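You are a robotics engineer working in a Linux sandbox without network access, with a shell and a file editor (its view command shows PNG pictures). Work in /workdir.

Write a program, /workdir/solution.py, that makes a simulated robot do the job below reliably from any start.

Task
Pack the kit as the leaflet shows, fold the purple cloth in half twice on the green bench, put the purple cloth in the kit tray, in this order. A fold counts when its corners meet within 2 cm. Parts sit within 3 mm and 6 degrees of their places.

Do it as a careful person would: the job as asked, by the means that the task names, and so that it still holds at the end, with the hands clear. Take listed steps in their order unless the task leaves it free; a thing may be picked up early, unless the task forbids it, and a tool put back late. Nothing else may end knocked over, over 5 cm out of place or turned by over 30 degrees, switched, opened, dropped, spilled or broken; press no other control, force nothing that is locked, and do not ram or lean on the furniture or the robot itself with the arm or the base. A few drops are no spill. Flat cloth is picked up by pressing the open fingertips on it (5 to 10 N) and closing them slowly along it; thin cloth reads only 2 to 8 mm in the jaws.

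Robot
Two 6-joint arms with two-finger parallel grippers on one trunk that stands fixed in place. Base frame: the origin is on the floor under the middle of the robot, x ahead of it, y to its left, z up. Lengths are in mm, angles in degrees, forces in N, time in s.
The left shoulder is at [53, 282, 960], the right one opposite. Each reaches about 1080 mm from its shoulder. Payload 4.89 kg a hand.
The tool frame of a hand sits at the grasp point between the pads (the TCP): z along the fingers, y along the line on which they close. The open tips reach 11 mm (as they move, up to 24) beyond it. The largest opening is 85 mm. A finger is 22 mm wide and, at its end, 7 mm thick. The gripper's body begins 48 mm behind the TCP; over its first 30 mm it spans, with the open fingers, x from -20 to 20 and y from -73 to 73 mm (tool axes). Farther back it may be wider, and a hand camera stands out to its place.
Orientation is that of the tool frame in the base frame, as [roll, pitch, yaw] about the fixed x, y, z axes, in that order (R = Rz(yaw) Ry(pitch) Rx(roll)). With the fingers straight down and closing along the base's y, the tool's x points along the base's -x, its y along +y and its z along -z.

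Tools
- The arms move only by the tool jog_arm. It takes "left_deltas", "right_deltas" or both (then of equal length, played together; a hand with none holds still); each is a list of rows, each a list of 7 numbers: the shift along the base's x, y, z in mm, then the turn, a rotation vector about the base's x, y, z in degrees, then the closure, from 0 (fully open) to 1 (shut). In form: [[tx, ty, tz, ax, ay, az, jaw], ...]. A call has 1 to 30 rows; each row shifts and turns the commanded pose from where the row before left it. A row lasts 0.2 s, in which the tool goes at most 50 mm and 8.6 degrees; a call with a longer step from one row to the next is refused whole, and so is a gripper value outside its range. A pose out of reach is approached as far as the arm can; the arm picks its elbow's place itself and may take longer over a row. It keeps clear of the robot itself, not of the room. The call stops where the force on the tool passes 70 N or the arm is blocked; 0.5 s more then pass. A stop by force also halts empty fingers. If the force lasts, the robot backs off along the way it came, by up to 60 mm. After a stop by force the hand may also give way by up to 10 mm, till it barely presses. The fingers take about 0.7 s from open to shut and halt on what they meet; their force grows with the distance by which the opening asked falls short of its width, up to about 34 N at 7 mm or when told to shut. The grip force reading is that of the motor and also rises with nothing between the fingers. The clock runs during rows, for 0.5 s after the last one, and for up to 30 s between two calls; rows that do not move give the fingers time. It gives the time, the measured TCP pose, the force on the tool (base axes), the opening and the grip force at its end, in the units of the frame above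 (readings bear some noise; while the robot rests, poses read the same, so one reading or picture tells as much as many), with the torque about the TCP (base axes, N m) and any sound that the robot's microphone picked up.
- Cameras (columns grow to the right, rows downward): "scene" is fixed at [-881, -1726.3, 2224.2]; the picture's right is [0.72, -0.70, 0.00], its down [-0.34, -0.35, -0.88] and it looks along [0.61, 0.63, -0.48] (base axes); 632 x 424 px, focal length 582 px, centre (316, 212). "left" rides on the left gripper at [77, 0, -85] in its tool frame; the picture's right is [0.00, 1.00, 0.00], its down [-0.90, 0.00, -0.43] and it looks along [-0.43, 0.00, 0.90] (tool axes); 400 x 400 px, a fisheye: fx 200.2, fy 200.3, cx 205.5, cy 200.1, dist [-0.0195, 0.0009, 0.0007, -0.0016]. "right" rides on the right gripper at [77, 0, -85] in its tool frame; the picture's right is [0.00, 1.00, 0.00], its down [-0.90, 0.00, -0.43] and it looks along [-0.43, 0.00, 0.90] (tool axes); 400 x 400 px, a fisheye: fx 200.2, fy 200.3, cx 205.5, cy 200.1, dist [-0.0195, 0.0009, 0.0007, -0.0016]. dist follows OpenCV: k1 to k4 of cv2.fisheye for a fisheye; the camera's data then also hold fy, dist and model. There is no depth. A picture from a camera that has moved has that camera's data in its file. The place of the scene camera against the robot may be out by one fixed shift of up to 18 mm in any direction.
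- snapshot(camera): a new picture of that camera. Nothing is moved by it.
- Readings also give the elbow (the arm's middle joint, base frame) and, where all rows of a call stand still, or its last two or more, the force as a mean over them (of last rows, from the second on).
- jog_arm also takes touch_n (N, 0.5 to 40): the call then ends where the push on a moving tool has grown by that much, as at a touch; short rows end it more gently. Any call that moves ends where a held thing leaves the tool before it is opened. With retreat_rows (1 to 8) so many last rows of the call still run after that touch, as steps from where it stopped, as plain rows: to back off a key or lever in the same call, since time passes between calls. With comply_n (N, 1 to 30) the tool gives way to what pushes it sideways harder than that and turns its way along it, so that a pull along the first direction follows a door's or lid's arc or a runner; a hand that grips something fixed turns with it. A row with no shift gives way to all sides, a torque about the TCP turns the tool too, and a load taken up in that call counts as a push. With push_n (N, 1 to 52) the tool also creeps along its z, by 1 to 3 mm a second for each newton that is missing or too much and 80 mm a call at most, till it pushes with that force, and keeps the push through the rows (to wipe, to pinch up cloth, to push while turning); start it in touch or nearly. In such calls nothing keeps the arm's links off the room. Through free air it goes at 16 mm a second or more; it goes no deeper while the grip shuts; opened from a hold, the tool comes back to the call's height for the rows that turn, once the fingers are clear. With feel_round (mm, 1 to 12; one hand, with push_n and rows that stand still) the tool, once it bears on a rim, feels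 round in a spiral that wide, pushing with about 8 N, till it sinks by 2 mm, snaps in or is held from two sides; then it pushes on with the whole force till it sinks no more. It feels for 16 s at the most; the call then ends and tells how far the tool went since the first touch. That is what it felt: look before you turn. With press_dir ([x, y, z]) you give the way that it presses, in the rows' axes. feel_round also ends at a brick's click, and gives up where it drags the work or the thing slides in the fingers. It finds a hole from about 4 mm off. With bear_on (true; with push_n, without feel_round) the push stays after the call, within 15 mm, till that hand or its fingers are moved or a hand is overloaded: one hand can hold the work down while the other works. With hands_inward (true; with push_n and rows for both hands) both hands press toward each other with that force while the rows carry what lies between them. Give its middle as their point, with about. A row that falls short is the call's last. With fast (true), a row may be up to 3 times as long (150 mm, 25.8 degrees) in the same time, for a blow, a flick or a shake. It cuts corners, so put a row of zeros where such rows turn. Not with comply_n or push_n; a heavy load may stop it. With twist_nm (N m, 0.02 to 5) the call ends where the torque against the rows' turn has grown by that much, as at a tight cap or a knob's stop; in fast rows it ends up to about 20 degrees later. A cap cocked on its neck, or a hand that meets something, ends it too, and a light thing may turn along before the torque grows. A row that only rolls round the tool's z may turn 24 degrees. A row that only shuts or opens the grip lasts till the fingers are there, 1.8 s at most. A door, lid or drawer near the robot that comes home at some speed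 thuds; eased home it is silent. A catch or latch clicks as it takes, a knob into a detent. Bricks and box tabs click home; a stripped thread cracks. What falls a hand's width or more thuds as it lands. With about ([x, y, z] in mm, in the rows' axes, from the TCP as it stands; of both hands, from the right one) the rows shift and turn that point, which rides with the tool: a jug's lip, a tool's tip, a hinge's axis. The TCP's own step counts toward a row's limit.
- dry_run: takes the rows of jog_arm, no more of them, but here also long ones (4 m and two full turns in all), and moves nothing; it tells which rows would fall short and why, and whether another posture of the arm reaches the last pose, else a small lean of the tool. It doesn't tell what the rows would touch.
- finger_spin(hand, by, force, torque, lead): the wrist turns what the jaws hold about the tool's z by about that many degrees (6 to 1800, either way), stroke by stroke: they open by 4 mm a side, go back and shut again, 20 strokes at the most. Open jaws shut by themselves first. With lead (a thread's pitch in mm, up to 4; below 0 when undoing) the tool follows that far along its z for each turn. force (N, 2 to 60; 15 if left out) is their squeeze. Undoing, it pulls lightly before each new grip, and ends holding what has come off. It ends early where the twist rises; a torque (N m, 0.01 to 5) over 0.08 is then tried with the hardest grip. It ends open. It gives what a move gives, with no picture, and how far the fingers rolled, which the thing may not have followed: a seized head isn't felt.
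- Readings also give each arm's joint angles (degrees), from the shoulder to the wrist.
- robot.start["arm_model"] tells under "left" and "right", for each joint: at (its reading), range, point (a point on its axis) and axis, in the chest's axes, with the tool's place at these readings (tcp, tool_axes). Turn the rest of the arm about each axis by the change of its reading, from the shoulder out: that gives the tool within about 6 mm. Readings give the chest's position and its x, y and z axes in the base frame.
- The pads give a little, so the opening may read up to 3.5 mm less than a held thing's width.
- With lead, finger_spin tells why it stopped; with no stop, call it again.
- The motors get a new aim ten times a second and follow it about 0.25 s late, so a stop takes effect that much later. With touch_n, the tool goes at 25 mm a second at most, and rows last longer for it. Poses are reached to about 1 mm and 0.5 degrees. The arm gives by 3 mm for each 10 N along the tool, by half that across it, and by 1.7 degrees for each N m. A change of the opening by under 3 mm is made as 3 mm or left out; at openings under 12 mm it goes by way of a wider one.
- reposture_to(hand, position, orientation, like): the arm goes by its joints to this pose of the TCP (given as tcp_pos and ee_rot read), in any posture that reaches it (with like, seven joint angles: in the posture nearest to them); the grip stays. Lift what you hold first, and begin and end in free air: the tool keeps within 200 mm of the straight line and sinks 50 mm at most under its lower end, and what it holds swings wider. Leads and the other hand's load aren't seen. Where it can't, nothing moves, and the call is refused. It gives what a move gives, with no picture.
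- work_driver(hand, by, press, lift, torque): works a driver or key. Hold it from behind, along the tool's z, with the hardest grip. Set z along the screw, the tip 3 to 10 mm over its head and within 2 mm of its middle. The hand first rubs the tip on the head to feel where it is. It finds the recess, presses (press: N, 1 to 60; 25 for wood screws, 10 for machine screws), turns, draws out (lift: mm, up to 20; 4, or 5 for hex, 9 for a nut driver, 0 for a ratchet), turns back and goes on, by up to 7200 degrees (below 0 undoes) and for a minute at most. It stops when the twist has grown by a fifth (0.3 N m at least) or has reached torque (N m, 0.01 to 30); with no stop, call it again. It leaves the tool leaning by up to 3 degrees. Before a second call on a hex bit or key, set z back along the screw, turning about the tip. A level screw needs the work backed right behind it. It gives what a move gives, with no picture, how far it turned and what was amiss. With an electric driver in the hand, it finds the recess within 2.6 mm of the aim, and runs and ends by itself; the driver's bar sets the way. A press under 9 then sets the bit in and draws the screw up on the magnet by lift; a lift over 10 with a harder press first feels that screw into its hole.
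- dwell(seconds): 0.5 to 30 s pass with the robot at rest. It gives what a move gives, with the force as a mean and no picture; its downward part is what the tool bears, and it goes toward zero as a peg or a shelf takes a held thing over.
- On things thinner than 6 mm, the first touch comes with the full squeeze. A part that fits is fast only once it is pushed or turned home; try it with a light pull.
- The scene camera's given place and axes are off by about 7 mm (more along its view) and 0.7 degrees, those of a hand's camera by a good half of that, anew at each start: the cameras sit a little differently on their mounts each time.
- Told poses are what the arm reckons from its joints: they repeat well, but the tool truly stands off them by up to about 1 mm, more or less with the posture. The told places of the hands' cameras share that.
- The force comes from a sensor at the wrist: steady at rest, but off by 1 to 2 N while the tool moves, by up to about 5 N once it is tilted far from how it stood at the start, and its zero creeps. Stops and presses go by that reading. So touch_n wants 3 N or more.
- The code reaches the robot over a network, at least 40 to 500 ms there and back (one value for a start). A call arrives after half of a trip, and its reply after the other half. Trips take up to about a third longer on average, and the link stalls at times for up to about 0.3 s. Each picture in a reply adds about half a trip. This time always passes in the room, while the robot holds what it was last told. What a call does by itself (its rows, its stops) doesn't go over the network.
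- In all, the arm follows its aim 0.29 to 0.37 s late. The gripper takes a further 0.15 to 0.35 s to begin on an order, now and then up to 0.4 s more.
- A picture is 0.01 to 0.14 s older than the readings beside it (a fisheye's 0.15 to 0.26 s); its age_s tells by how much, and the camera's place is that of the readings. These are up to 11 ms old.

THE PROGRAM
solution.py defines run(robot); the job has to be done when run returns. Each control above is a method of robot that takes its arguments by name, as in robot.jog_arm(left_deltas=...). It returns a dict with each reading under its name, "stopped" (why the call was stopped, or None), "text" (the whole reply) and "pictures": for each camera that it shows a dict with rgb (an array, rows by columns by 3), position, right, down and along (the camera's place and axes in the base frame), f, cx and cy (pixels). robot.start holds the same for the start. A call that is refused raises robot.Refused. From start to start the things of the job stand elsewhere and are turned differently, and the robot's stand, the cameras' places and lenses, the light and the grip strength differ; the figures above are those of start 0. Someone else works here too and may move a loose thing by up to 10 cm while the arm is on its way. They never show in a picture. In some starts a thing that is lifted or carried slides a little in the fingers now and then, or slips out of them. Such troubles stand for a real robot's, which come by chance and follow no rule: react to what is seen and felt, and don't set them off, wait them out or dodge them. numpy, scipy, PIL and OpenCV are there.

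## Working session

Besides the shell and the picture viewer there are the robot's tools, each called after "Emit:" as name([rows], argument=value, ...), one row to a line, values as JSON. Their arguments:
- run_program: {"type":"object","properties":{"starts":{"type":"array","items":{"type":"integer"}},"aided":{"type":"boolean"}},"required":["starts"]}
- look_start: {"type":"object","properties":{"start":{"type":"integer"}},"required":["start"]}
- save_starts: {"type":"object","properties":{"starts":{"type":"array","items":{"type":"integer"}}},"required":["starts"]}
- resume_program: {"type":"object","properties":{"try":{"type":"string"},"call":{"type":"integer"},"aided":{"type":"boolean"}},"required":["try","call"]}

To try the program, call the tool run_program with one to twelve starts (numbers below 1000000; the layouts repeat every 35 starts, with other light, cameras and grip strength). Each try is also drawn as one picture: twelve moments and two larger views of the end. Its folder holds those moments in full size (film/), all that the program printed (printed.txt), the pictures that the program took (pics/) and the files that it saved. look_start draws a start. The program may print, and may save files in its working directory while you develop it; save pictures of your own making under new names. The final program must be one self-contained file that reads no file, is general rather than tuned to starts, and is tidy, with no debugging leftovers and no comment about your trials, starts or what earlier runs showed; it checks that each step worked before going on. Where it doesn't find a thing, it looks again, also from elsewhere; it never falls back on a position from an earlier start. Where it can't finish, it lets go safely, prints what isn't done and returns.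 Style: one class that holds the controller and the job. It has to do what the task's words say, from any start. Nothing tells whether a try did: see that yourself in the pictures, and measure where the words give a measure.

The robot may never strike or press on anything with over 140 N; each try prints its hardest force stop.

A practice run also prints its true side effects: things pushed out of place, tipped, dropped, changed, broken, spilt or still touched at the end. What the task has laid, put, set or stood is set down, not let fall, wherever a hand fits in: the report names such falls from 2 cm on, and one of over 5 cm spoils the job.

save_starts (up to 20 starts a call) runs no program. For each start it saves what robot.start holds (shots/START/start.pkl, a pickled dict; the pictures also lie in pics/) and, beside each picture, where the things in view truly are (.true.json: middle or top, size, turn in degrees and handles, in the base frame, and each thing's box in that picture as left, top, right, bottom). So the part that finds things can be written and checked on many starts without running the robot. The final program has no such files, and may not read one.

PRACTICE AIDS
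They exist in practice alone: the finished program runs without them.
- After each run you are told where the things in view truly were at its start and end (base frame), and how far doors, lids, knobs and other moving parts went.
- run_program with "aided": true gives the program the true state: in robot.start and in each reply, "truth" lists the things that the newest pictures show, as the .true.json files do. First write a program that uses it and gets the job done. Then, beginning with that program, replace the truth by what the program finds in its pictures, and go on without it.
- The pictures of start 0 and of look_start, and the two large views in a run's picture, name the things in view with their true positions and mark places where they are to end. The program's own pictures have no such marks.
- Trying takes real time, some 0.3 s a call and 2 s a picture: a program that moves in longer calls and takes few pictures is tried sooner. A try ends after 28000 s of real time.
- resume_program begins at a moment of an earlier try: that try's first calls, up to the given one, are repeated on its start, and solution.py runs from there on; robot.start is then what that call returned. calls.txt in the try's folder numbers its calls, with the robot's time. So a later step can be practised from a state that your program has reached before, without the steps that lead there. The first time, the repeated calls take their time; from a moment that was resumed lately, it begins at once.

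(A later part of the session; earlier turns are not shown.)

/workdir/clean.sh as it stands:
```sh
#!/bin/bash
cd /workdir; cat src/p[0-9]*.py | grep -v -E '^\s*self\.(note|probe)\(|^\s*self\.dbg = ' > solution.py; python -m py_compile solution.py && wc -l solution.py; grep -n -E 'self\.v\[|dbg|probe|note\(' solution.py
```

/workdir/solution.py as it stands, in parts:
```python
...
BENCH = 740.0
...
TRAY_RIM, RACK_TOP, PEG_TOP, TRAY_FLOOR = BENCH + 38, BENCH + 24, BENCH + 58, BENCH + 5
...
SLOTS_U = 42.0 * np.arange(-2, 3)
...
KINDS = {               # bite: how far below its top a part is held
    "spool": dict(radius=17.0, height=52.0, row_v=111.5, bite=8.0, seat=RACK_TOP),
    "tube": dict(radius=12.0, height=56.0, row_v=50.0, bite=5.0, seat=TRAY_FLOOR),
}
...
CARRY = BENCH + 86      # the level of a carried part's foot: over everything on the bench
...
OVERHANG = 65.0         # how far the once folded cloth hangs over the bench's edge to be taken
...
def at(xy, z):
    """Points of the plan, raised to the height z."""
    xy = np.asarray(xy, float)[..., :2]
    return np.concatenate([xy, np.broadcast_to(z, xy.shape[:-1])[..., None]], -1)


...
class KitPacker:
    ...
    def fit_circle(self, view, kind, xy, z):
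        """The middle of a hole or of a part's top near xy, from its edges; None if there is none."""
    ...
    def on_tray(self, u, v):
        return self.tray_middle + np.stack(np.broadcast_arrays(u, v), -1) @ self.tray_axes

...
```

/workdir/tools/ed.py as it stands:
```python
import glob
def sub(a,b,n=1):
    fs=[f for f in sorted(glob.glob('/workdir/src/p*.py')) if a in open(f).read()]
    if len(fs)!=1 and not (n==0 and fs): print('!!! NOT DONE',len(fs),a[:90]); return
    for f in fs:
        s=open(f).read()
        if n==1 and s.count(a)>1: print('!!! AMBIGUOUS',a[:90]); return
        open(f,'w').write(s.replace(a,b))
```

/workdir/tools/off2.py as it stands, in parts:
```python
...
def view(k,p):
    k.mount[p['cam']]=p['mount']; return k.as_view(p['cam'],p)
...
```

Emit:
run_program(starts=[86,87,31,12,36,106,82,117], aided=true)

```text
start 86: the program ran to its end; ended at 743 s after 435 calls; force stops 0; side effects: none; picture: runs/073_start86/film.png
truly, at the start (base frame, mm): kit tray middle [771.0, 57.0, 769.0], turned -93.0 degrees; short black spool middle [679.0, -389.0, 766.0], turned -165.0 degrees; short red spool middle [847.0, -363.0, 766.0], turned -14.0 degrees; short teal spool middle [888.0, -219.0, 766.0], turned 130.0 degrees; short purple spool middle [709.0, -250.0, 766.0], turned -6.0 degrees; short white spool middle [763.0, -189.0, 766.0], turned 174.0 degrees; yellow bead tube middle [875.0, -96.0, 768.0], turned 176.0 degrees; pink bead tube middle [765.0, -124.0, 768.0], turned -41.0 degrees; blue bead tube middle [656.0, -328.0, 768.0], turned 0.0 degrees; orange bead tube middle [819.0, -274.0, 768.0], turned 81.0 degrees; green bead tube middle [653.0, -129.0, 768.0], turned 29.0 degrees; purple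 cloth middle [777.0, 360.0, 741.0], its own corners [[657.0, 514.0, 741.0], [624.0, 256.0, 741.0], [884.0, 216.0, 741.0], [917.0, 471.0, 741.0]], 100% lying open; green bench top [875.0, 260.0, 740.0], turned -90.0 degrees; kit tray top [712.0, 60.0, 745.0], turned -93.0 degrees
truly, at the end (base frame, mm): kit tray middle [772.0, 60.0, 769.0], turned -93.0 degrees; short black spool middle [889.0, 138.0, 790.0], turned -165.0 degrees; short red spool middle [886.0, 96.0, 790.0], turned 4.0 degrees; short teal spool middle [884.0, 54.0, 790.0], turned 144.0 degrees; short purple spool middle [882.0, 12.0, 790.0], turned 8.0 degrees; short white spool middle [879.0, -30.0, 790.0], turned -174.0 degrees; yellow bead tube middle [828.0, 142.0, 773.0], turned 143.0 degrees; pink bead tube middle [825.0, 100.0, 773.0], turned -45.0 degrees; blue bead tube middle [823.0, 58.0, 773.0], turned -11.0 degrees; orange bead tube middle [821.0, 16.0, 773.0], turned 75.0 degrees; green bead tube middle [817.0, -27.0, 773.0], turned 19.0 degrees; purple cloth middle [715.0, 69.0, 749.0], its own corners [[653.0, 123.0, 746.0], [656.0, 114.0, 747.0], [657.0, 128.0, 746.0], [653.0, 123.0, 747.0]], 27% lying open; green bench top [875.0, 260.0, 740.0], turned -90.0 degrees; kit tray top [713.0, 63.0, 745.0], turned -93.0 degrees; class kit leaflet middle [1053.0, -100.0, 873.0], turned -90.0 degrees
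s0s1s2s3s4t0 #193 down [1, 0, 19] [-0.6 -1.9] t1t2 #245 down [0, -1, 17] [ 0.3 -0.8] t3t4 #295 down [0, 0, 18] [-1.4  1.6] use left f2 13 f3 14 The kit is packed, and the folded cloth lies in the tray.

start 87: the program ran to its end; ended at 801 s after 448 calls; force stops 0; side effects: none; picture: runs/073_start87/film.png
truly, at the start (base frame, mm): kit tray middle [786.0, 123.0, 769.0], turned -90.0 degrees; short black spool middle [785.0, -109.0, 766.0], turned -142.0 degrees; short red spool middle [836.0, -277.0, 766.0], turned -172.0 degrees; short teal spool middle [802.0, -210.0, 766.0], turned -119.0 degrees; short purple spool middle [897.0, -197.0, 766.0], turned -46.0 degrees; short white spool middle [651.0, -244.0, 766.0], turned 100.0 degrees; yellow bead tube middle [729.0, -198.0, 768.0], turned 129.0 degrees; pink bead tube middle [820.0, -53.0, 768.0], turned 63.0 degrees; blue bead tube middle [716.0, -112.0, 768.0], turned 80.0 degrees; orange bead tube middle [655.0, -145.0, 768.0], turned 86.0 degrees; green bead tube middle [652.0, -87.0, 768.0], turned -129.0 degrees; purple cloth middle [816.0, 399.0, 741.0], its own corners [[704.0, 559.0, 741.0], [658.0, 303.0, 742.0], [916.0, 250.0, 741.0], [963.0, 504.0, 741.0]], 100% lying open; green bench top [875.0, 310.0, 740.0], turned -90.0 degrees; kit tray top [727.0, 124.0, 745.0], turned -90.0 degrees
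truly, at the end (base frame, mm): kit tray middle [784.0, 128.0, 769.0], turned -91.0 degrees; short black spool middle [898.0, 209.0, 790.0], turned 138.0 degrees; short red spool middle [897.0, 167.0, 790.0], turned -166.0 degrees; short teal spool middle [896.0, 126.0, 790.0], turned -129.0 degrees; short purple spool middle [895.0, 83.0, 790.0], turned -27.0 degrees; short white spool middle [894.0, 42.0, 790.0], turned 119.0 degrees; yellow bead tube middle [837.0, 211.0, 773.0], turned 113.0 degrees; pink bead tube middle [836.0, 169.0, 773.0], turned 47.0 degrees; blue bead tube middle [834.0, 127.0, 773.0], turned 30.0 degrees; orange bead tube middle [834.0, 84.0, 773.0], turned 81.0 degrees; green bead tube middle [832.0, 43.0, 773.0], turned -133.0 degrees; purple cloth middle [726.0, 138.0, 751.0], its own corners [[659.0, 194.0, 746.0], [662.0, 184.0, 747.0], [665.0, 194.0, 748.0], [662.0, 185.0, 748.0]], 26% lying open; green bench top [875.0, 310.0, 740.0], turned -90.0 degrees; kit tray top [725.0, 129.0, 745.0], turned -91.0 degrees; class kit leaflet middle [1048.0, -9.0, 873.0], turned -91.0 degrees
s0s1AGAIN 18 [ 763. -298.] s2s3 #151 down [0, -1, 31] [1.  0.9] s4t0t1t2 #251 down [0, 0, 17] [0.  0.2] t3t4use left f2 9 f3 10 The kit is packed, and the folded cloth lies in the tray.

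start 31: the program ran to its end; ended at 688 s after 424 calls; force stops 0; side effects: none; picture: runs/073_start31/film.png
truly, at the start (base frame, mm): kit tray middle [815.0, 64.0, 769.0], turned 85.0 degrees; short black spool middle [781.0, -122.0, 766.0], turned 81.0 degrees; short red spool middle [871.0, -189.0, 766.0], turned -40.0 degrees; short teal spool middle [752.0, -213.0, 766.0], turned 163.0 degrees; short purple spool middle [761.0, -299.0, 766.0], turned -76.0 degrees; short white spool middle [894.0, -336.0, 766.0], turned 95.0 degrees; yellow bead tube middle [958.0, -102.0, 768.0], turned 110.0 degrees; pink bead tube middle [828.0, -313.0, 768.0], turned 161.0 degrees; blue bead tube middle [953.0, -168.0, 768.0], turned -77.0 degrees; orange bead tube middle [863.0, -132.0, 768.0], turned -77.0 degrees; green bead tube middle [726.0, -102.0, 768.0], turned -80.0 degrees; purple cloth middle [816.0, 399.0, 741.0], its own corners [[676.0, 536.0, 741.0], [677.0, 276.0, 741.0], [941.0, 271.0, 741.0], [941.0, 530.0, 741.0]], 100% lying open; green bench top [925.0, 260.0, 740.0], turned -90.0 degrees; kit tray top [874.0, 59.0, 745.0], turned 85.0 degrees
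truly, at the end (base frame, mm): kit tray middle [815.0, 63.0, 769.0], turned 84.0 degrees; short black spool middle [696.0, -8.0, 790.0], turned 80.0 degrees; short red spool middle [700.0, 33.0, 790.0], turned -26.0 degrees; short teal spool middle [704.0, 75.0, 790.0], turned 177.0 degrees; short purple spool middle [709.0, 117.0, 790.0], turned -57.0 degrees; short white spool middle [713.0, 159.0, 790.0], turned 74.0 degrees; yellow bead tube middle [756.0, -16.0, 773.0], turned 134.0 degrees; pink bead tube middle [761.0, 27.0, 773.0], turned -149.0 degrees; blue bead tube middle [765.0, 69.0, 773.0], turned -27.0 degrees; orange bead tube middle [770.0, 111.0, 773.0], turned -27.0 degrees; green bead tube middle [774.0, 152.0, 773.0], turned -31.0 degrees; purple cloth middle [876.0, 66.0, 751.0], its own corners [[822.0, 124.0, 746.0], [826.0, 114.0, 747.0], [823.0, 116.0, 748.0], [814.0, 123.0, 747.0]], 26% lying open; green bench top [925.0, 260.0, 740.0], turned -90.0 degrees; kit tray top [874.0, 57.0, 745.0], turned 84.0 degrees; class kit leaflet middle [1093.0, -144.0, 873.0], turned -88.0 degrees
s4s3s2s1s0t4 #180 down [0, 0, 22] None  #181 felt [0, 0, 4] t3 #205 down [0, 0, 19] [-2.2  0.8] t2t1 #258 down [0, 0, 18] None t0use left f2 8 #422 REACH f3 15 The kit is packed, and the folded cloth lies in the tray.

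start 12: the program ran to its end; ended at 733 s after 446 calls; force stops 0; side effects: none; picture: runs/073_start12/film.png
truly, at the start (base frame, mm): kit tray middle [835.0, 112.0, 769.0], turned -92.0 degrees; short black spool middle [750.0, -233.0, 766.0], turned 18.0 degrees; short red spool middle [928.0, -169.0, 766.0], turned -122.0 degrees; short teal spool middle [708.0, -45.0, 766.0], turned 86.0 degrees; short purple spool middle [872.0, -255.0, 766.0], turned -27.0 degrees; short white spool middle [798.0, -87.0, 766.0], turned -110.0 degrees; yellow bead tube middle [697.0, -111.0, 768.0], turned -39.0 degrees; pink bead tube middle [820.0, -145.0, 768.0], turned -135.0 degrees; blue bead tube middle [691.0, -239.0, 768.0], turned 149.0 degrees; orange bead tube middle [956.0, -106.0, 768.0], turned -80.0 degrees; green bead tube middle [748.0, -137.0, 768.0], turned 0.0 degrees; purple cloth middle [848.0, 364.0, 741.0], its own corners [[701.0, 492.0, 741.0], [717.0, 233.0, 741.0], [981.0, 244.0, 741.0], [965.0, 502.0, 741.0]], 100% lying open; green bench top [925.0, 310.0, 740.0], turned -90.0 degrees; kit tray top [776.0, 114.0, 745.0], turned -92.0 degrees
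truly, at the end (base frame, mm): kit tray middle [837.0, 113.0, 769.0], turned -93.0 degrees; short black spool middle [954.0, 191.0, 790.0], turned 30.0 degrees; short red spool middle [952.0, 149.0, 790.0], turned -128.0 degrees; short teal spool middle [949.0, 107.0, 790.0], turned 80.0 degrees; short purple spool middle [946.0, 65.0, 790.0], turned -23.0 degrees; short white spool middle [944.0, 23.0, 790.0], turned -111.0 degrees; yellow bead tube middle [892.0, 195.0, 773.0], turned -39.0 degrees; pink bead tube middle [890.0, 153.0, 773.0], turned -147.0 degrees; blue bead tube middle [888.0, 111.0, 773.0], turned 143.0 degrees; orange bead tube middle [885.0, 69.0, 773.0], turned -86.0 degrees; green bead tube middle [883.0, 26.0, 773.0], turned -10.0 degrees; purple cloth middle [778.0, 134.0, 750.0], its own corners [[714.0, 188.0, 746.0], [718.0, 178.0, 747.0], [718.0, 179.0, 748.0], [715.0, 183.0, 748.0]], 26% lying open; green bench top [925.0, 310.0, 740.0], turned -90.0 degrees; kit tray top [779.0, 116.0, 745.0], turned -93.0 degrees; class kit leaflet middle [1103.0, -38.0, 873.0], turned -90.0 degrees
s0use left use right AGAIN 15 [ 683. -174.] use left s1use right s2s3s4t0t1t2t3 #282 down [-1, 0, 17] [-0.9 -0.6] t4use left f2 8 f3 11 The kit is packed, and the folded cloth lies in the tray.

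start 36: the program ran to its end; ended at 820 s after 441 calls; force stops 0; side effects: none; picture: runs/073_start36/film.png
truly, at the start (base frame, mm): kit tray middle [843.0, 102.0, 769.0], turned -89.0 degrees; short black spool middle [767.0, -217.0, 766.0], turned 97.0 degrees; short red spool middle [715.0, -76.0, 766.0], turned 35.0 degrees; short teal spool middle [851.0, -225.0, 766.0], turned 170.0 degrees; short purple spool middle [852.0, -59.0, 766.0], turned -93.0 degrees; short white spool middle [896.0, -139.0, 766.0], turned 13.0 degrees; yellow bead tube middle [943.0, -86.0, 768.0], turned 76.0 degrees; pink bead tube middle [680.0, -253.0, 768.0], turned -59.0 degrees; blue bead tube middle [693.0, -130.0, 768.0], turned -16.0 degrees; orange bead tube middle [941.0, -188.0, 768.0], turned -2.0 degrees; green bead tube middle [706.0, -196.0, 768.0], turned -98.0 degrees; purple cloth middle [845.0, 407.0, 741.0], its own corners [[691.0, 527.0, 741.0], [721.0, 269.0, 742.0], [984.0, 294.0, 741.0], [955.0, 551.0, 741.0]], 100% lying open; green bench top [925.0, 310.0, 740.0], turned -90.0 degrees; kit tray top [784.0, 101.0, 745.0], turned -89.0 degrees
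truly, at the end (base frame, mm): kit tray middle [846.0, 105.0, 769.0], turned -91.0 degrees; short black spool middle [959.0, 187.0, 790.0], turned 61.0 degrees; short red spool middle [958.0, 146.0, 790.0], turned 23.0 degrees; short teal spool middle [957.0, 103.0, 790.0], turned 169.0 degrees; short purple spool middle [957.0, 62.0, 790.0], turned -65.0 degrees; short white spool middle [956.0, 20.0, 790.0], turned 61.0 degrees; yellow bead tube middle [897.0, 189.0, 773.0], turned 60.0 degrees; pink bead tube middle [897.0, 146.0, 773.0], turned -66.0 degrees; blue bead tube middle [896.0, 104.0, 773.0], turned 18.0 degrees; orange bead tube middle [896.0, 63.0, 773.0], turned -9.0 degrees; green bead tube middle [895.0, 20.0, 773.0], turned -104.0 degrees; purple cloth middle [790.0, 111.0, 749.0], its own corners [[723.0, 159.0, 746.0], [727.0, 152.0, 747.0], [725.0, 165.0, 746.0], [723.0, 157.0, 748.0]], 28% lying open; green bench top [925.0, 310.0, 740.0], turned -90.0 degrees; kit tray top [787.0, 106.0, 745.0], turned -91.0 degrees; class kit leaflet middle [1103.0, -50.0, 873.0], turned -90.0 degrees
s0use left  #60 down [0, 1, 31] [0.3 1.6] s1use right s2s3s4t0t1 #218 down [0, 0, 18] [1.4 0.1] t2 #245 down [0, 0, 19] [ 1.7 -1.2] t3t4 #298 down [0, -1, 17] [ 1.  -0.9] use left f2 12 f3 13 The kit is packed, and the folded cloth lies in the tray.

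start 106: the program ran to its end; ended at 711 s after 433 calls; force stops 0; side effects: none; picture: runs/073_start106/film.png
truly, at the start (base frame, mm): kit tray middle [843.0, 102.0, 769.0], turned -89.0 degrees; short black spool middle [767.0, -217.0, 766.0], turned 97.0 degrees; short red spool middle [715.0, -76.0, 766.0], turned 35.0 degrees; short teal spool middle [851.0, -225.0, 766.0], turned 170.0 degrees; short purple spool middle [852.0, -59.0, 766.0], turned -93.0 degrees; short white spool middle [896.0, -139.0, 766.0], turned 13.0 degrees; yellow bead tube middle [943.0, -86.0, 768.0], turned 76.0 degrees; pink bead tube middle [680.0, -253.0, 768.0], turned -59.0 degrees; blue bead tube middle [693.0, -130.0, 768.0], turned -16.0 degrees; orange bead tube middle [941.0, -188.0, 768.0], turned -2.0 degrees; green bead tube middle [706.0, -196.0, 768.0], turned -98.0 degrees; purple cloth middle [845.0, 407.0, 741.0], its own corners [[691.0, 527.0, 741.0], [721.0, 269.0, 742.0], [984.0, 294.0, 741.0], [955.0, 551.0, 741.0]], 100% lying open; green bench top [925.0, 310.0, 740.0], turned -90.0 degrees; kit tray top [784.0, 101.0, 745.0], turned -89.0 degrees
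truly, at the end (base frame, mm): kit tray middle [840.0, 103.0, 769.0], turned -90.0 degrees; short black spool middle [951.0, 188.0, 790.0], turned 57.0 degrees; short red spool middle [952.0, 147.0, 790.0], turned 19.0 degrees; short teal spool middle [952.0, 105.0, 790.0], turned 170.0 degrees; short purple spool middle [952.0, 63.0, 790.0], turned -63.0 degrees; short white spool middle [953.0, 21.0, 790.0], turned 62.0 degrees; yellow bead tube middle [890.0, 188.0, 773.0], turned 60.0 degrees; pink bead tube middle [891.0, 146.0, 773.0], turned -65.0 degrees; blue bead tube middle [891.0, 104.0, 773.0], turned 20.0 degrees; orange bead tube middle [890.0, 62.0, 773.0], turned -8.0 degrees; green bead tube middle [890.0, 19.0, 773.0], turned -103.0 degrees; purple cloth middle [781.0, 123.0, 749.0], its own corners [[708.0, 173.0, 746.0], [714.0, 161.0, 747.0], [720.0, 162.0, 748.0], [719.0, 167.0, 748.0]], 26% lying open; green bench top [925.0, 310.0, 740.0], turned -90.0 degrees; kit tray top [781.0, 103.0, 745.0], turned -90.0 degrees; class kit leaflet middle [1103.0, -50.0, 873.0], turned -90.0 degrees
s0use left  #60 down [0, 0, 30] [-0.3 -0.9] s1use right s2s3s4t0t1t2 #238 down [0, 0, 18] [-0.5 -1.2] t3t4use left f2 9 f3 16 The kit is packed, and the folded cloth lies in the tray.

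start 82: the program ran to its end; ended at 797 s after 445 calls; force stops 0; side effects: none; picture: runs/073_start82/film.png
truly, at the start (base frame, mm): kit tray middle [835.0, 112.0, 769.0], turned -92.0 degrees; short black spool middle [750.0, -233.0, 766.0], turned 18.0 degrees; short red spool middle [928.0, -169.0, 766.0], turned -122.0 degrees; short teal spool middle [708.0, -45.0, 766.0], turned 86.0 degrees; short purple spool middle [872.0, -255.0, 766.0], turned -27.0 degrees; short white spool middle [798.0, -87.0, 766.0], turned -110.0 degrees; yellow bead tube middle [697.0, -111.0, 768.0], turned -39.0 degrees; pink bead tube middle [820.0, -145.0, 768.0], turned -135.0 degrees; blue bead tube middle [691.0, -239.0, 768.0], turned 149.0 degrees; orange bead tube middle [956.0, -106.0, 768.0], turned -80.0 degrees; green bead tube middle [748.0, -137.0, 768.0], turned 0.0 degrees; purple cloth middle [848.0, 364.0, 741.0], its own corners [[701.0, 492.0, 741.0], [717.0, 233.0, 741.0], [981.0, 244.0, 741.0], [965.0, 502.0, 741.0]], 100% lying open; green bench top [925.0, 310.0, 740.0], turned -90.0 degrees; kit tray top [776.0, 114.0, 745.0], turned -92.0 degrees
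truly, at the end (base frame, mm): kit tray middle [836.0, 110.0, 769.0], turned -94.0 degrees; short black spool middle [953.0, 185.0, 790.0], turned -51.0 degrees; short red spool middle [950.0, 144.0, 790.0], turned -153.0 degrees; short teal spool middle [947.0, 102.0, 790.0], turned 81.0 degrees; short purple spool middle [944.0, 60.0, 790.0], turned -24.0 degrees; short white spool middle [941.0, 19.0, 790.0], turned -156.0 degrees; yellow bead tube middle [892.0, 191.0, 773.0], turned -46.0 degrees; pink bead tube middle [889.0, 149.0, 773.0], turned -151.0 degrees; blue bead tube middle [886.0, 107.0, 773.0], turned 139.0 degrees; orange bead tube middle [882.0, 65.0, 773.0], turned -91.0 degrees; green bead tube middle [880.0, 23.0, 773.0], turned -10.0 degrees; purple cloth middle [773.0, 126.0, 750.0], its own corners [[719.0, 180.0, 749.0], [720.0, 172.0, 748.0], [720.0, 177.0, 750.0], [714.0, 182.0, 752.0]], 27% lying open; green bench top [925.0, 310.0, 740.0], turned -90.0 degrees; kit tray top [777.0, 114.0, 745.0], turned -94.0 degrees; class kit leaflet middle [1103.0, -38.0, 873.0], turned -90.0 degrees
s0use left s1use right AGAIN 18 [ 870. -179.] s2s3s4t0t1t2 #251 down [-1, 0, 17] [-0.7  1.1] t3t4use left f2 8 f3 12 The kit is packed, and the folded cloth lies in the tray.

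start 117: the program ran to its end; ended at 848 s after 545 calls; force stops 0; side effects: none; picture: runs/073_start117/film.png
truly, at the start (base frame, mm): kit tray middle [835.0, 112.0, 769.0], turned -92.0 degrees; short black spool middle [750.0, -233.0, 766.0], turned 18.0 degrees; short red spool middle [928.0, -169.0, 766.0], turned -122.0 degrees; short teal spool middle [708.0, -45.0, 766.0], turned 86.0 degrees; short purple spool middle [872.0, -255.0, 766.0], turned -27.0 degrees; short white spool middle [798.0, -87.0, 766.0], turned -110.0 degrees; yellow bead tube middle [697.0, -111.0, 768.0], turned -39.0 degrees; pink bead tube middle [820.0, -145.0, 768.0], turned -135.0 degrees; blue bead tube middle [691.0, -239.0, 768.0], turned 149.0 degrees; orange bead tube middle [956.0, -106.0, 768.0], turned -80.0 degrees; green bead tube middle [748.0, -137.0, 768.0], turned 0.0 degrees; purple cloth middle [848.0, 364.0, 741.0], its own corners [[701.0, 492.0, 741.0], [717.0, 233.0, 741.0], [981.0, 244.0, 741.0], [965.0, 502.0, 741.0]], 100% lying open; green bench top [925.0, 310.0, 740.0], turned -90.0 degrees; kit tray top [776.0, 114.0, 745.0], turned -92.0 degrees
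truly, at the end (base frame, mm): kit tray middle [838.0, 112.0, 769.0], turned -93.0 degrees; short black spool middle [954.0, 191.0, 790.0], turned 20.0 degrees; short red spool middle [952.0, 149.0, 790.0], turned -133.0 degrees; short teal spool middle [949.0, 107.0, 790.0], turned 83.0 degrees; short purple spool middle [947.0, 65.0, 790.0], turned -23.0 degrees; short white spool middle [945.0, 23.0, 790.0], turned -154.0 degrees; yellow bead tube middle [892.0, 194.0, 773.0], turned -39.0 degrees; pink bead tube middle [890.0, 152.0, 773.0], turned -146.0 degrees; blue bead tube middle [888.0, 110.0, 773.0], turned 139.0 degrees; orange bead tube middle [886.0, 68.0, 773.0], turned 122.0 degrees; green bead tube middle [883.0, 26.0, 773.0], turned -11.0 degrees; purple cloth middle [778.0, 133.0, 750.0], its own corners [[717.0, 189.0, 747.0], [721.0, 178.0, 747.0], [720.0, 178.0, 748.0], [720.0, 185.0, 749.0]], 26% lying open; green bench top [925.0, 310.0, 740.0], turned -90.0 degrees; kit tray top [779.0, 115.0, 745.0], turned -93.0 degrees; class kit leaflet middle [1103.0, -38.0, 873.0], turned -90.0 degrees
s0use left use right AGAIN 14 [ 731. -312.] use left s1use right s2s3s4t0t1 #238 down [0, 0, 17] None t2 #265 down [0, 0, 17] [ 0.5 -0.4] t3 #284 STOP row 4 (right hand): the held thing left the tool; AGAIN 55  #328 righting [52, 924, -41, 52, 34, 693, -238, 0]  #344 righting [51, 694, -240, 228, 34, 693, -238, 1] [ 693. -238.] t4 #404 down [-1, 0, 18] [-0.6  0.9] use left f2 8 f3 12 The kit is packed, and the folded cloth lies in the tray.
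```

```bash
cd /workdir; cat > tmp/e6.py <<'E'
from ed import sub
sub('''        beyond = self.on_tray(1.5 * SLOTS_U[[0, -1]], KINDS["tube"]["row_v"])      # holes here: pushed along the rack
        if len(pairs) < 2 or any(self.fit_circle(view, "hole", xy, RACK_TOP) is not None for xy in beyond):
            return False
''','''        beyond_ends = self.on_tray(1.5 * SLOTS_U[[0, -1]], KINDS["tube"]["row_v"])
        off_by_a_slot = any(self.fit_circle(view, "hole", xy, RACK_TOP) is not None for xy in beyond_ends)
        if len(pairs) < 2 or off_by_a_slot:
            return False
''')
sub('''(self.leaflet_foot or 980) - 40''','''self.leaflet_foot - 40''')
sub('''        place = sights[0][0] if sights else np.array([1000.0, -170.0, BENCH + 56])
''','''        behind_parts = np.array([self.leaflet_foot + 20, np.mean([part.xy[1] for part in self.parts]), DRAWING_LEVEL])
        place = sights[0][0] if sights else behind_parts
''')
sub('''ray * (BENCH + 56 - view.origin[2])''','''ray * (DRAWING_LEVEL - view.origin[2])''')
sub('''sight[0][0] - 56 * np.tan(''','''sight[0][0] - (DRAWING_LEVEL - BENCH) * np.tan(''')
sub('''LEAFLET_LEAN = 28.0
''','''LEAFLET_LEAN = 28.0
LEAFLET_SEARCH = 980.0  # how far ahead the search for the leaflet begins
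DRAWING_LEVEL = BENCH + 56      # the middle of the leaflet's drawing of the kit from above
''')
sub('''        self.view = self.tray_middle = self.tray_axes = self.leaflet_foot = self.edge = self.square = None
''','''        self.leaflet_foot = LEAFLET_SEARCH
        self.view = self.tray_middle = self.tray_axes = self.edge = self.square = None
''')
sub('''            except (Failure, self.robot.Refused) as trouble:
''','''            except Exception as trouble:        # whatever has gone wrong, the hands are to end safe
''')
sub('''yield at(np.minimum(glimpse.xy, [890, 150]), 975), 50''','''yield at(np.minimum(glimpse.xy, [self.leaflet_foot - 90, 150]), 975), 50''')
E
PYTHONPATH=tools python tmp/e6.py; awk 'length>120{print FILENAME": "FNR": "length}' src/p*.py; ./clean.sh; python -m pyflakes solution.py 2>&1 | head; sed -n 1,62p solution.py; grep -n "left = misses" solution.py
```

```text
1508 solution.py
python3.13: No module named pyflakes
"""Packs the sewing kit as its leaflet shows, folds the cloth twice and lays it in the tray."""
import re
from dataclasses import dataclass
from functools import cache
from itertools import combinations, product

import cv2
import numpy as np
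from scipy import ndimage
from scipy.optimize import least_squares, linear_sum_assignment
from scipy.spatial.transform import Rotation

HANDS = ("left", "right")
UP = np.array([0.0, 0.0, 1.0])
SIDE = {"left": 1, "right": -1}
SHOULDER = {hand: np.array([60.0, 420.0 * SIDE[hand], 960.0]) for hand in HANDS}
ROLL = {"left": 0, "right": 180}            # the right hand works with its camera on top
CAMERA = np.array([77.0, 0.0, -85.0])       # a hand's camera in its tool frame
FINGER_TIP = 24.0                           # how far shut fingers reach beyond the TCP

# Sizes of the things, in mm. In the tray's frame u runs along the rack, to the right as the
# leaflet draws it, and v from the cloth's compartment toward the rack.
BENCH = 740.0
EDGE_BAND = 10.5        # the bare wood in front of the bench's green top
TRAY_HALF = np.array([112.0, 145.0])
TRAY_RIM, RACK_TOP, PEG_TOP, TRAY_FLOOR = BENCH + 38, BENCH + 24, BENCH + 58, BENCH + 5
HOLE_RADIUS = 11.75
SLOTS_U = 42.0 * np.arange(-2, 3)
COMPARTMENT_V, COMPARTMENT_HALF, DIVIDER_V = -59.0, np.array([106.0, 80.0]), 24.0
KINDS = {               # bite: how far below its top a part is held
    "spool": dict(radius=17.0, height=52.0, row_v=111.5, bite=8.0, seat=RACK_TOP),
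    "tube": dict(radius=12.0, height=56.0, row_v=50.0, bite=5.0, seat=TRAY_FLOOR),
}
LEAFLET_LEAN = 28.0
LEAFLET_SEARCH = 980.0  # how far ahead the search for the leaflet begins
DRAWING_LEVEL = BENCH + 56      # the middle of the leaflet's drawing of the kit from above
CARRY = BENCH + 86      # the level of a carried part's foot: over everything on the bench
PAD_SPOTS = ((0, 7), (0, 13), (4, 17))      # where on a pad to take a part: across it, along it
JAW_PLAY = 3.0          # between each open finger and a part
LYING_WAY = 230.0       # where the top of a lying part points for the right hand to stand it up most easily
LYING_MATCH = 0.15      # the least match that counts as a lying part
SURVEY = (              # places for the right camera over the loose parts, each with the hand's bearing
    ((760, -190, 1060), 25), ((790, -290, 1010), 80), ((720, -90, 1010), 40), ((870, -190, 1010), 35),
    ((660, -260, 1010), 25), ((780, -420, 1010), 60), ((840, -300, 990), 25), ((840, -90, 990), 60),
    ((680, -150, 990), 90))

CLOTH = 262.0           # a side of the open cloth
CLOTH_TOP = BENCH + 1
OVERHANG = 65.0         # how far the once folded cloth hangs over the bench's edge to be taken
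CORNER_OUT = 28.0       # how far the twice folded cloth's loose corners stick out there, and which way
CORNER_WAY = 150.0
CORNER_GRASP = -50.0    # the bearing of the left hand's fingers as they take those corners
DOWNWARD = [0, 0, -1]


class Failure(Exception):
    """A step could not be done."""


@dataclass
class View:
    """A hand camera's picture, with the place and the axes (as rows) that it was taken from."""
327:                left = misses - terms @ fit
```

```bash
cd /workdir; cat > tmp/e7.py <<'E'
from ed import sub
sub('''LEAFLET_SEARCH = 980.0  # how far ahead the search for the leaflet begins
DRAWING_LEVEL = BENCH + 56      # the middle of the leaflet's drawing of the kit from above
CARRY''','''DRAWING_LEVEL = BENCH + 56      # the middle of the leaflet's drawing of the kit from above

# Ways of looking and of handling.
LEAFLET_SEARCH = 980.0  # how far ahead the search for the leaflet begins
CARRY''')
sub('''CLOTH = 262.0           # a side of the open cloth
CLOTH_TOP = BENCH + 1
OVERHANG''','''OVERHANG''')
sub('''    ((680, -150, 990), 90))

''','''    ((680, -150, 990), 90))
''')
sub('''LEAFLET_LEAN = 28.0
''','''CLOTH, CLOTH_TOP = 262.0, BENCH + 1     # a side of the open cloth, and the level of its face
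LEAFLET_LEAN = 28.0
''')
E
PYTHONPATH=tools python tmp/e7.py; ./clean.sh; sed -n 20,56p solution.py; cp solution.py keep/solution_074.py; rm -rf keep/src_074; cp -r src keep/src_074
```

```text
1508 solution.py

# Sizes of the things, in mm. In the tray's frame u runs along the rack, to the right as the
# leaflet draws it, and v from the cloth's compartment toward the rack.
BENCH = 740.0
EDGE_BAND = 10.5        # the bare wood in front of the bench's green top
TRAY_HALF = np.array([112.0, 145.0])
TRAY_RIM, RACK_TOP, PEG_TOP, TRAY_FLOOR = BENCH + 38, BENCH + 24, BENCH + 58, BENCH + 5
HOLE_RADIUS = 11.75
SLOTS_U = 42.0 * np.arange(-2, 3)
COMPARTMENT_V, COMPARTMENT_HALF, DIVIDER_V = -59.0, np.array([106.0, 80.0]), 24.0
KINDS = {               # bite: how far below its top a part is held
    "spool": dict(radius=17.0, height=52.0, row_v=111.5, bite=8.0, seat=RACK_TOP),
    "tube": dict(radius=12.0, height=56.0, row_v=50.0, bite=5.0, seat=TRAY_FLOOR),
}
CLOTH, CLOTH_TOP = 262.0, BENCH + 1     # a side of the open cloth, and the level of its face
LEAFLET_LEAN = 28.0
DRAWING_LEVEL = BENCH + 56      # the middle of the leaflet's drawing of the kit from above

# Ways of looking and of handling.
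LEAFLET_SEARCH = 980.0  # how far ahead the search for the leaflet begins
CARRY = BENCH + 86      # the level of a carried part's foot: over everything on the bench
PAD_SPOTS = ((0, 7), (0, 13), (4, 17))      # where on a pad to take a part: across it, along it
JAW_PLAY = 3.0          # between each open finger and a part
LYING_WAY = 230.0       # where the top of a lying part points for the right hand to stand it up most easily
LYING_MATCH = 0.15      # the least match that counts as a lying part
SURVEY = (              # places for the right camera over the loose parts, each with the hand's bearing
    ((760, -190, 1060), 25), ((790, -290, 1010), 80), ((720, -90, 1010), 40), ((870, -190, 1010), 35),
    ((660, -260, 1010), 25), ((780, -420, 1010), 60), ((840, -300, 990), 25), ((840, -90, 990), 60),
    ((680, -150, 990), 90))
OVERHANG = 65.0         # how far the once folded cloth hangs over the bench's edge to be taken
CORNER_OUT = 28.0       # how far the twice folded cloth's loose corners stick out there, and which way
CORNER_WAY = 150.0
CORNER_GRASP = -50.0    # the bearing of the left hand's fingers as they take those corners
DOWNWARD = [0, 0, -1]


class Failure(Exception):
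```

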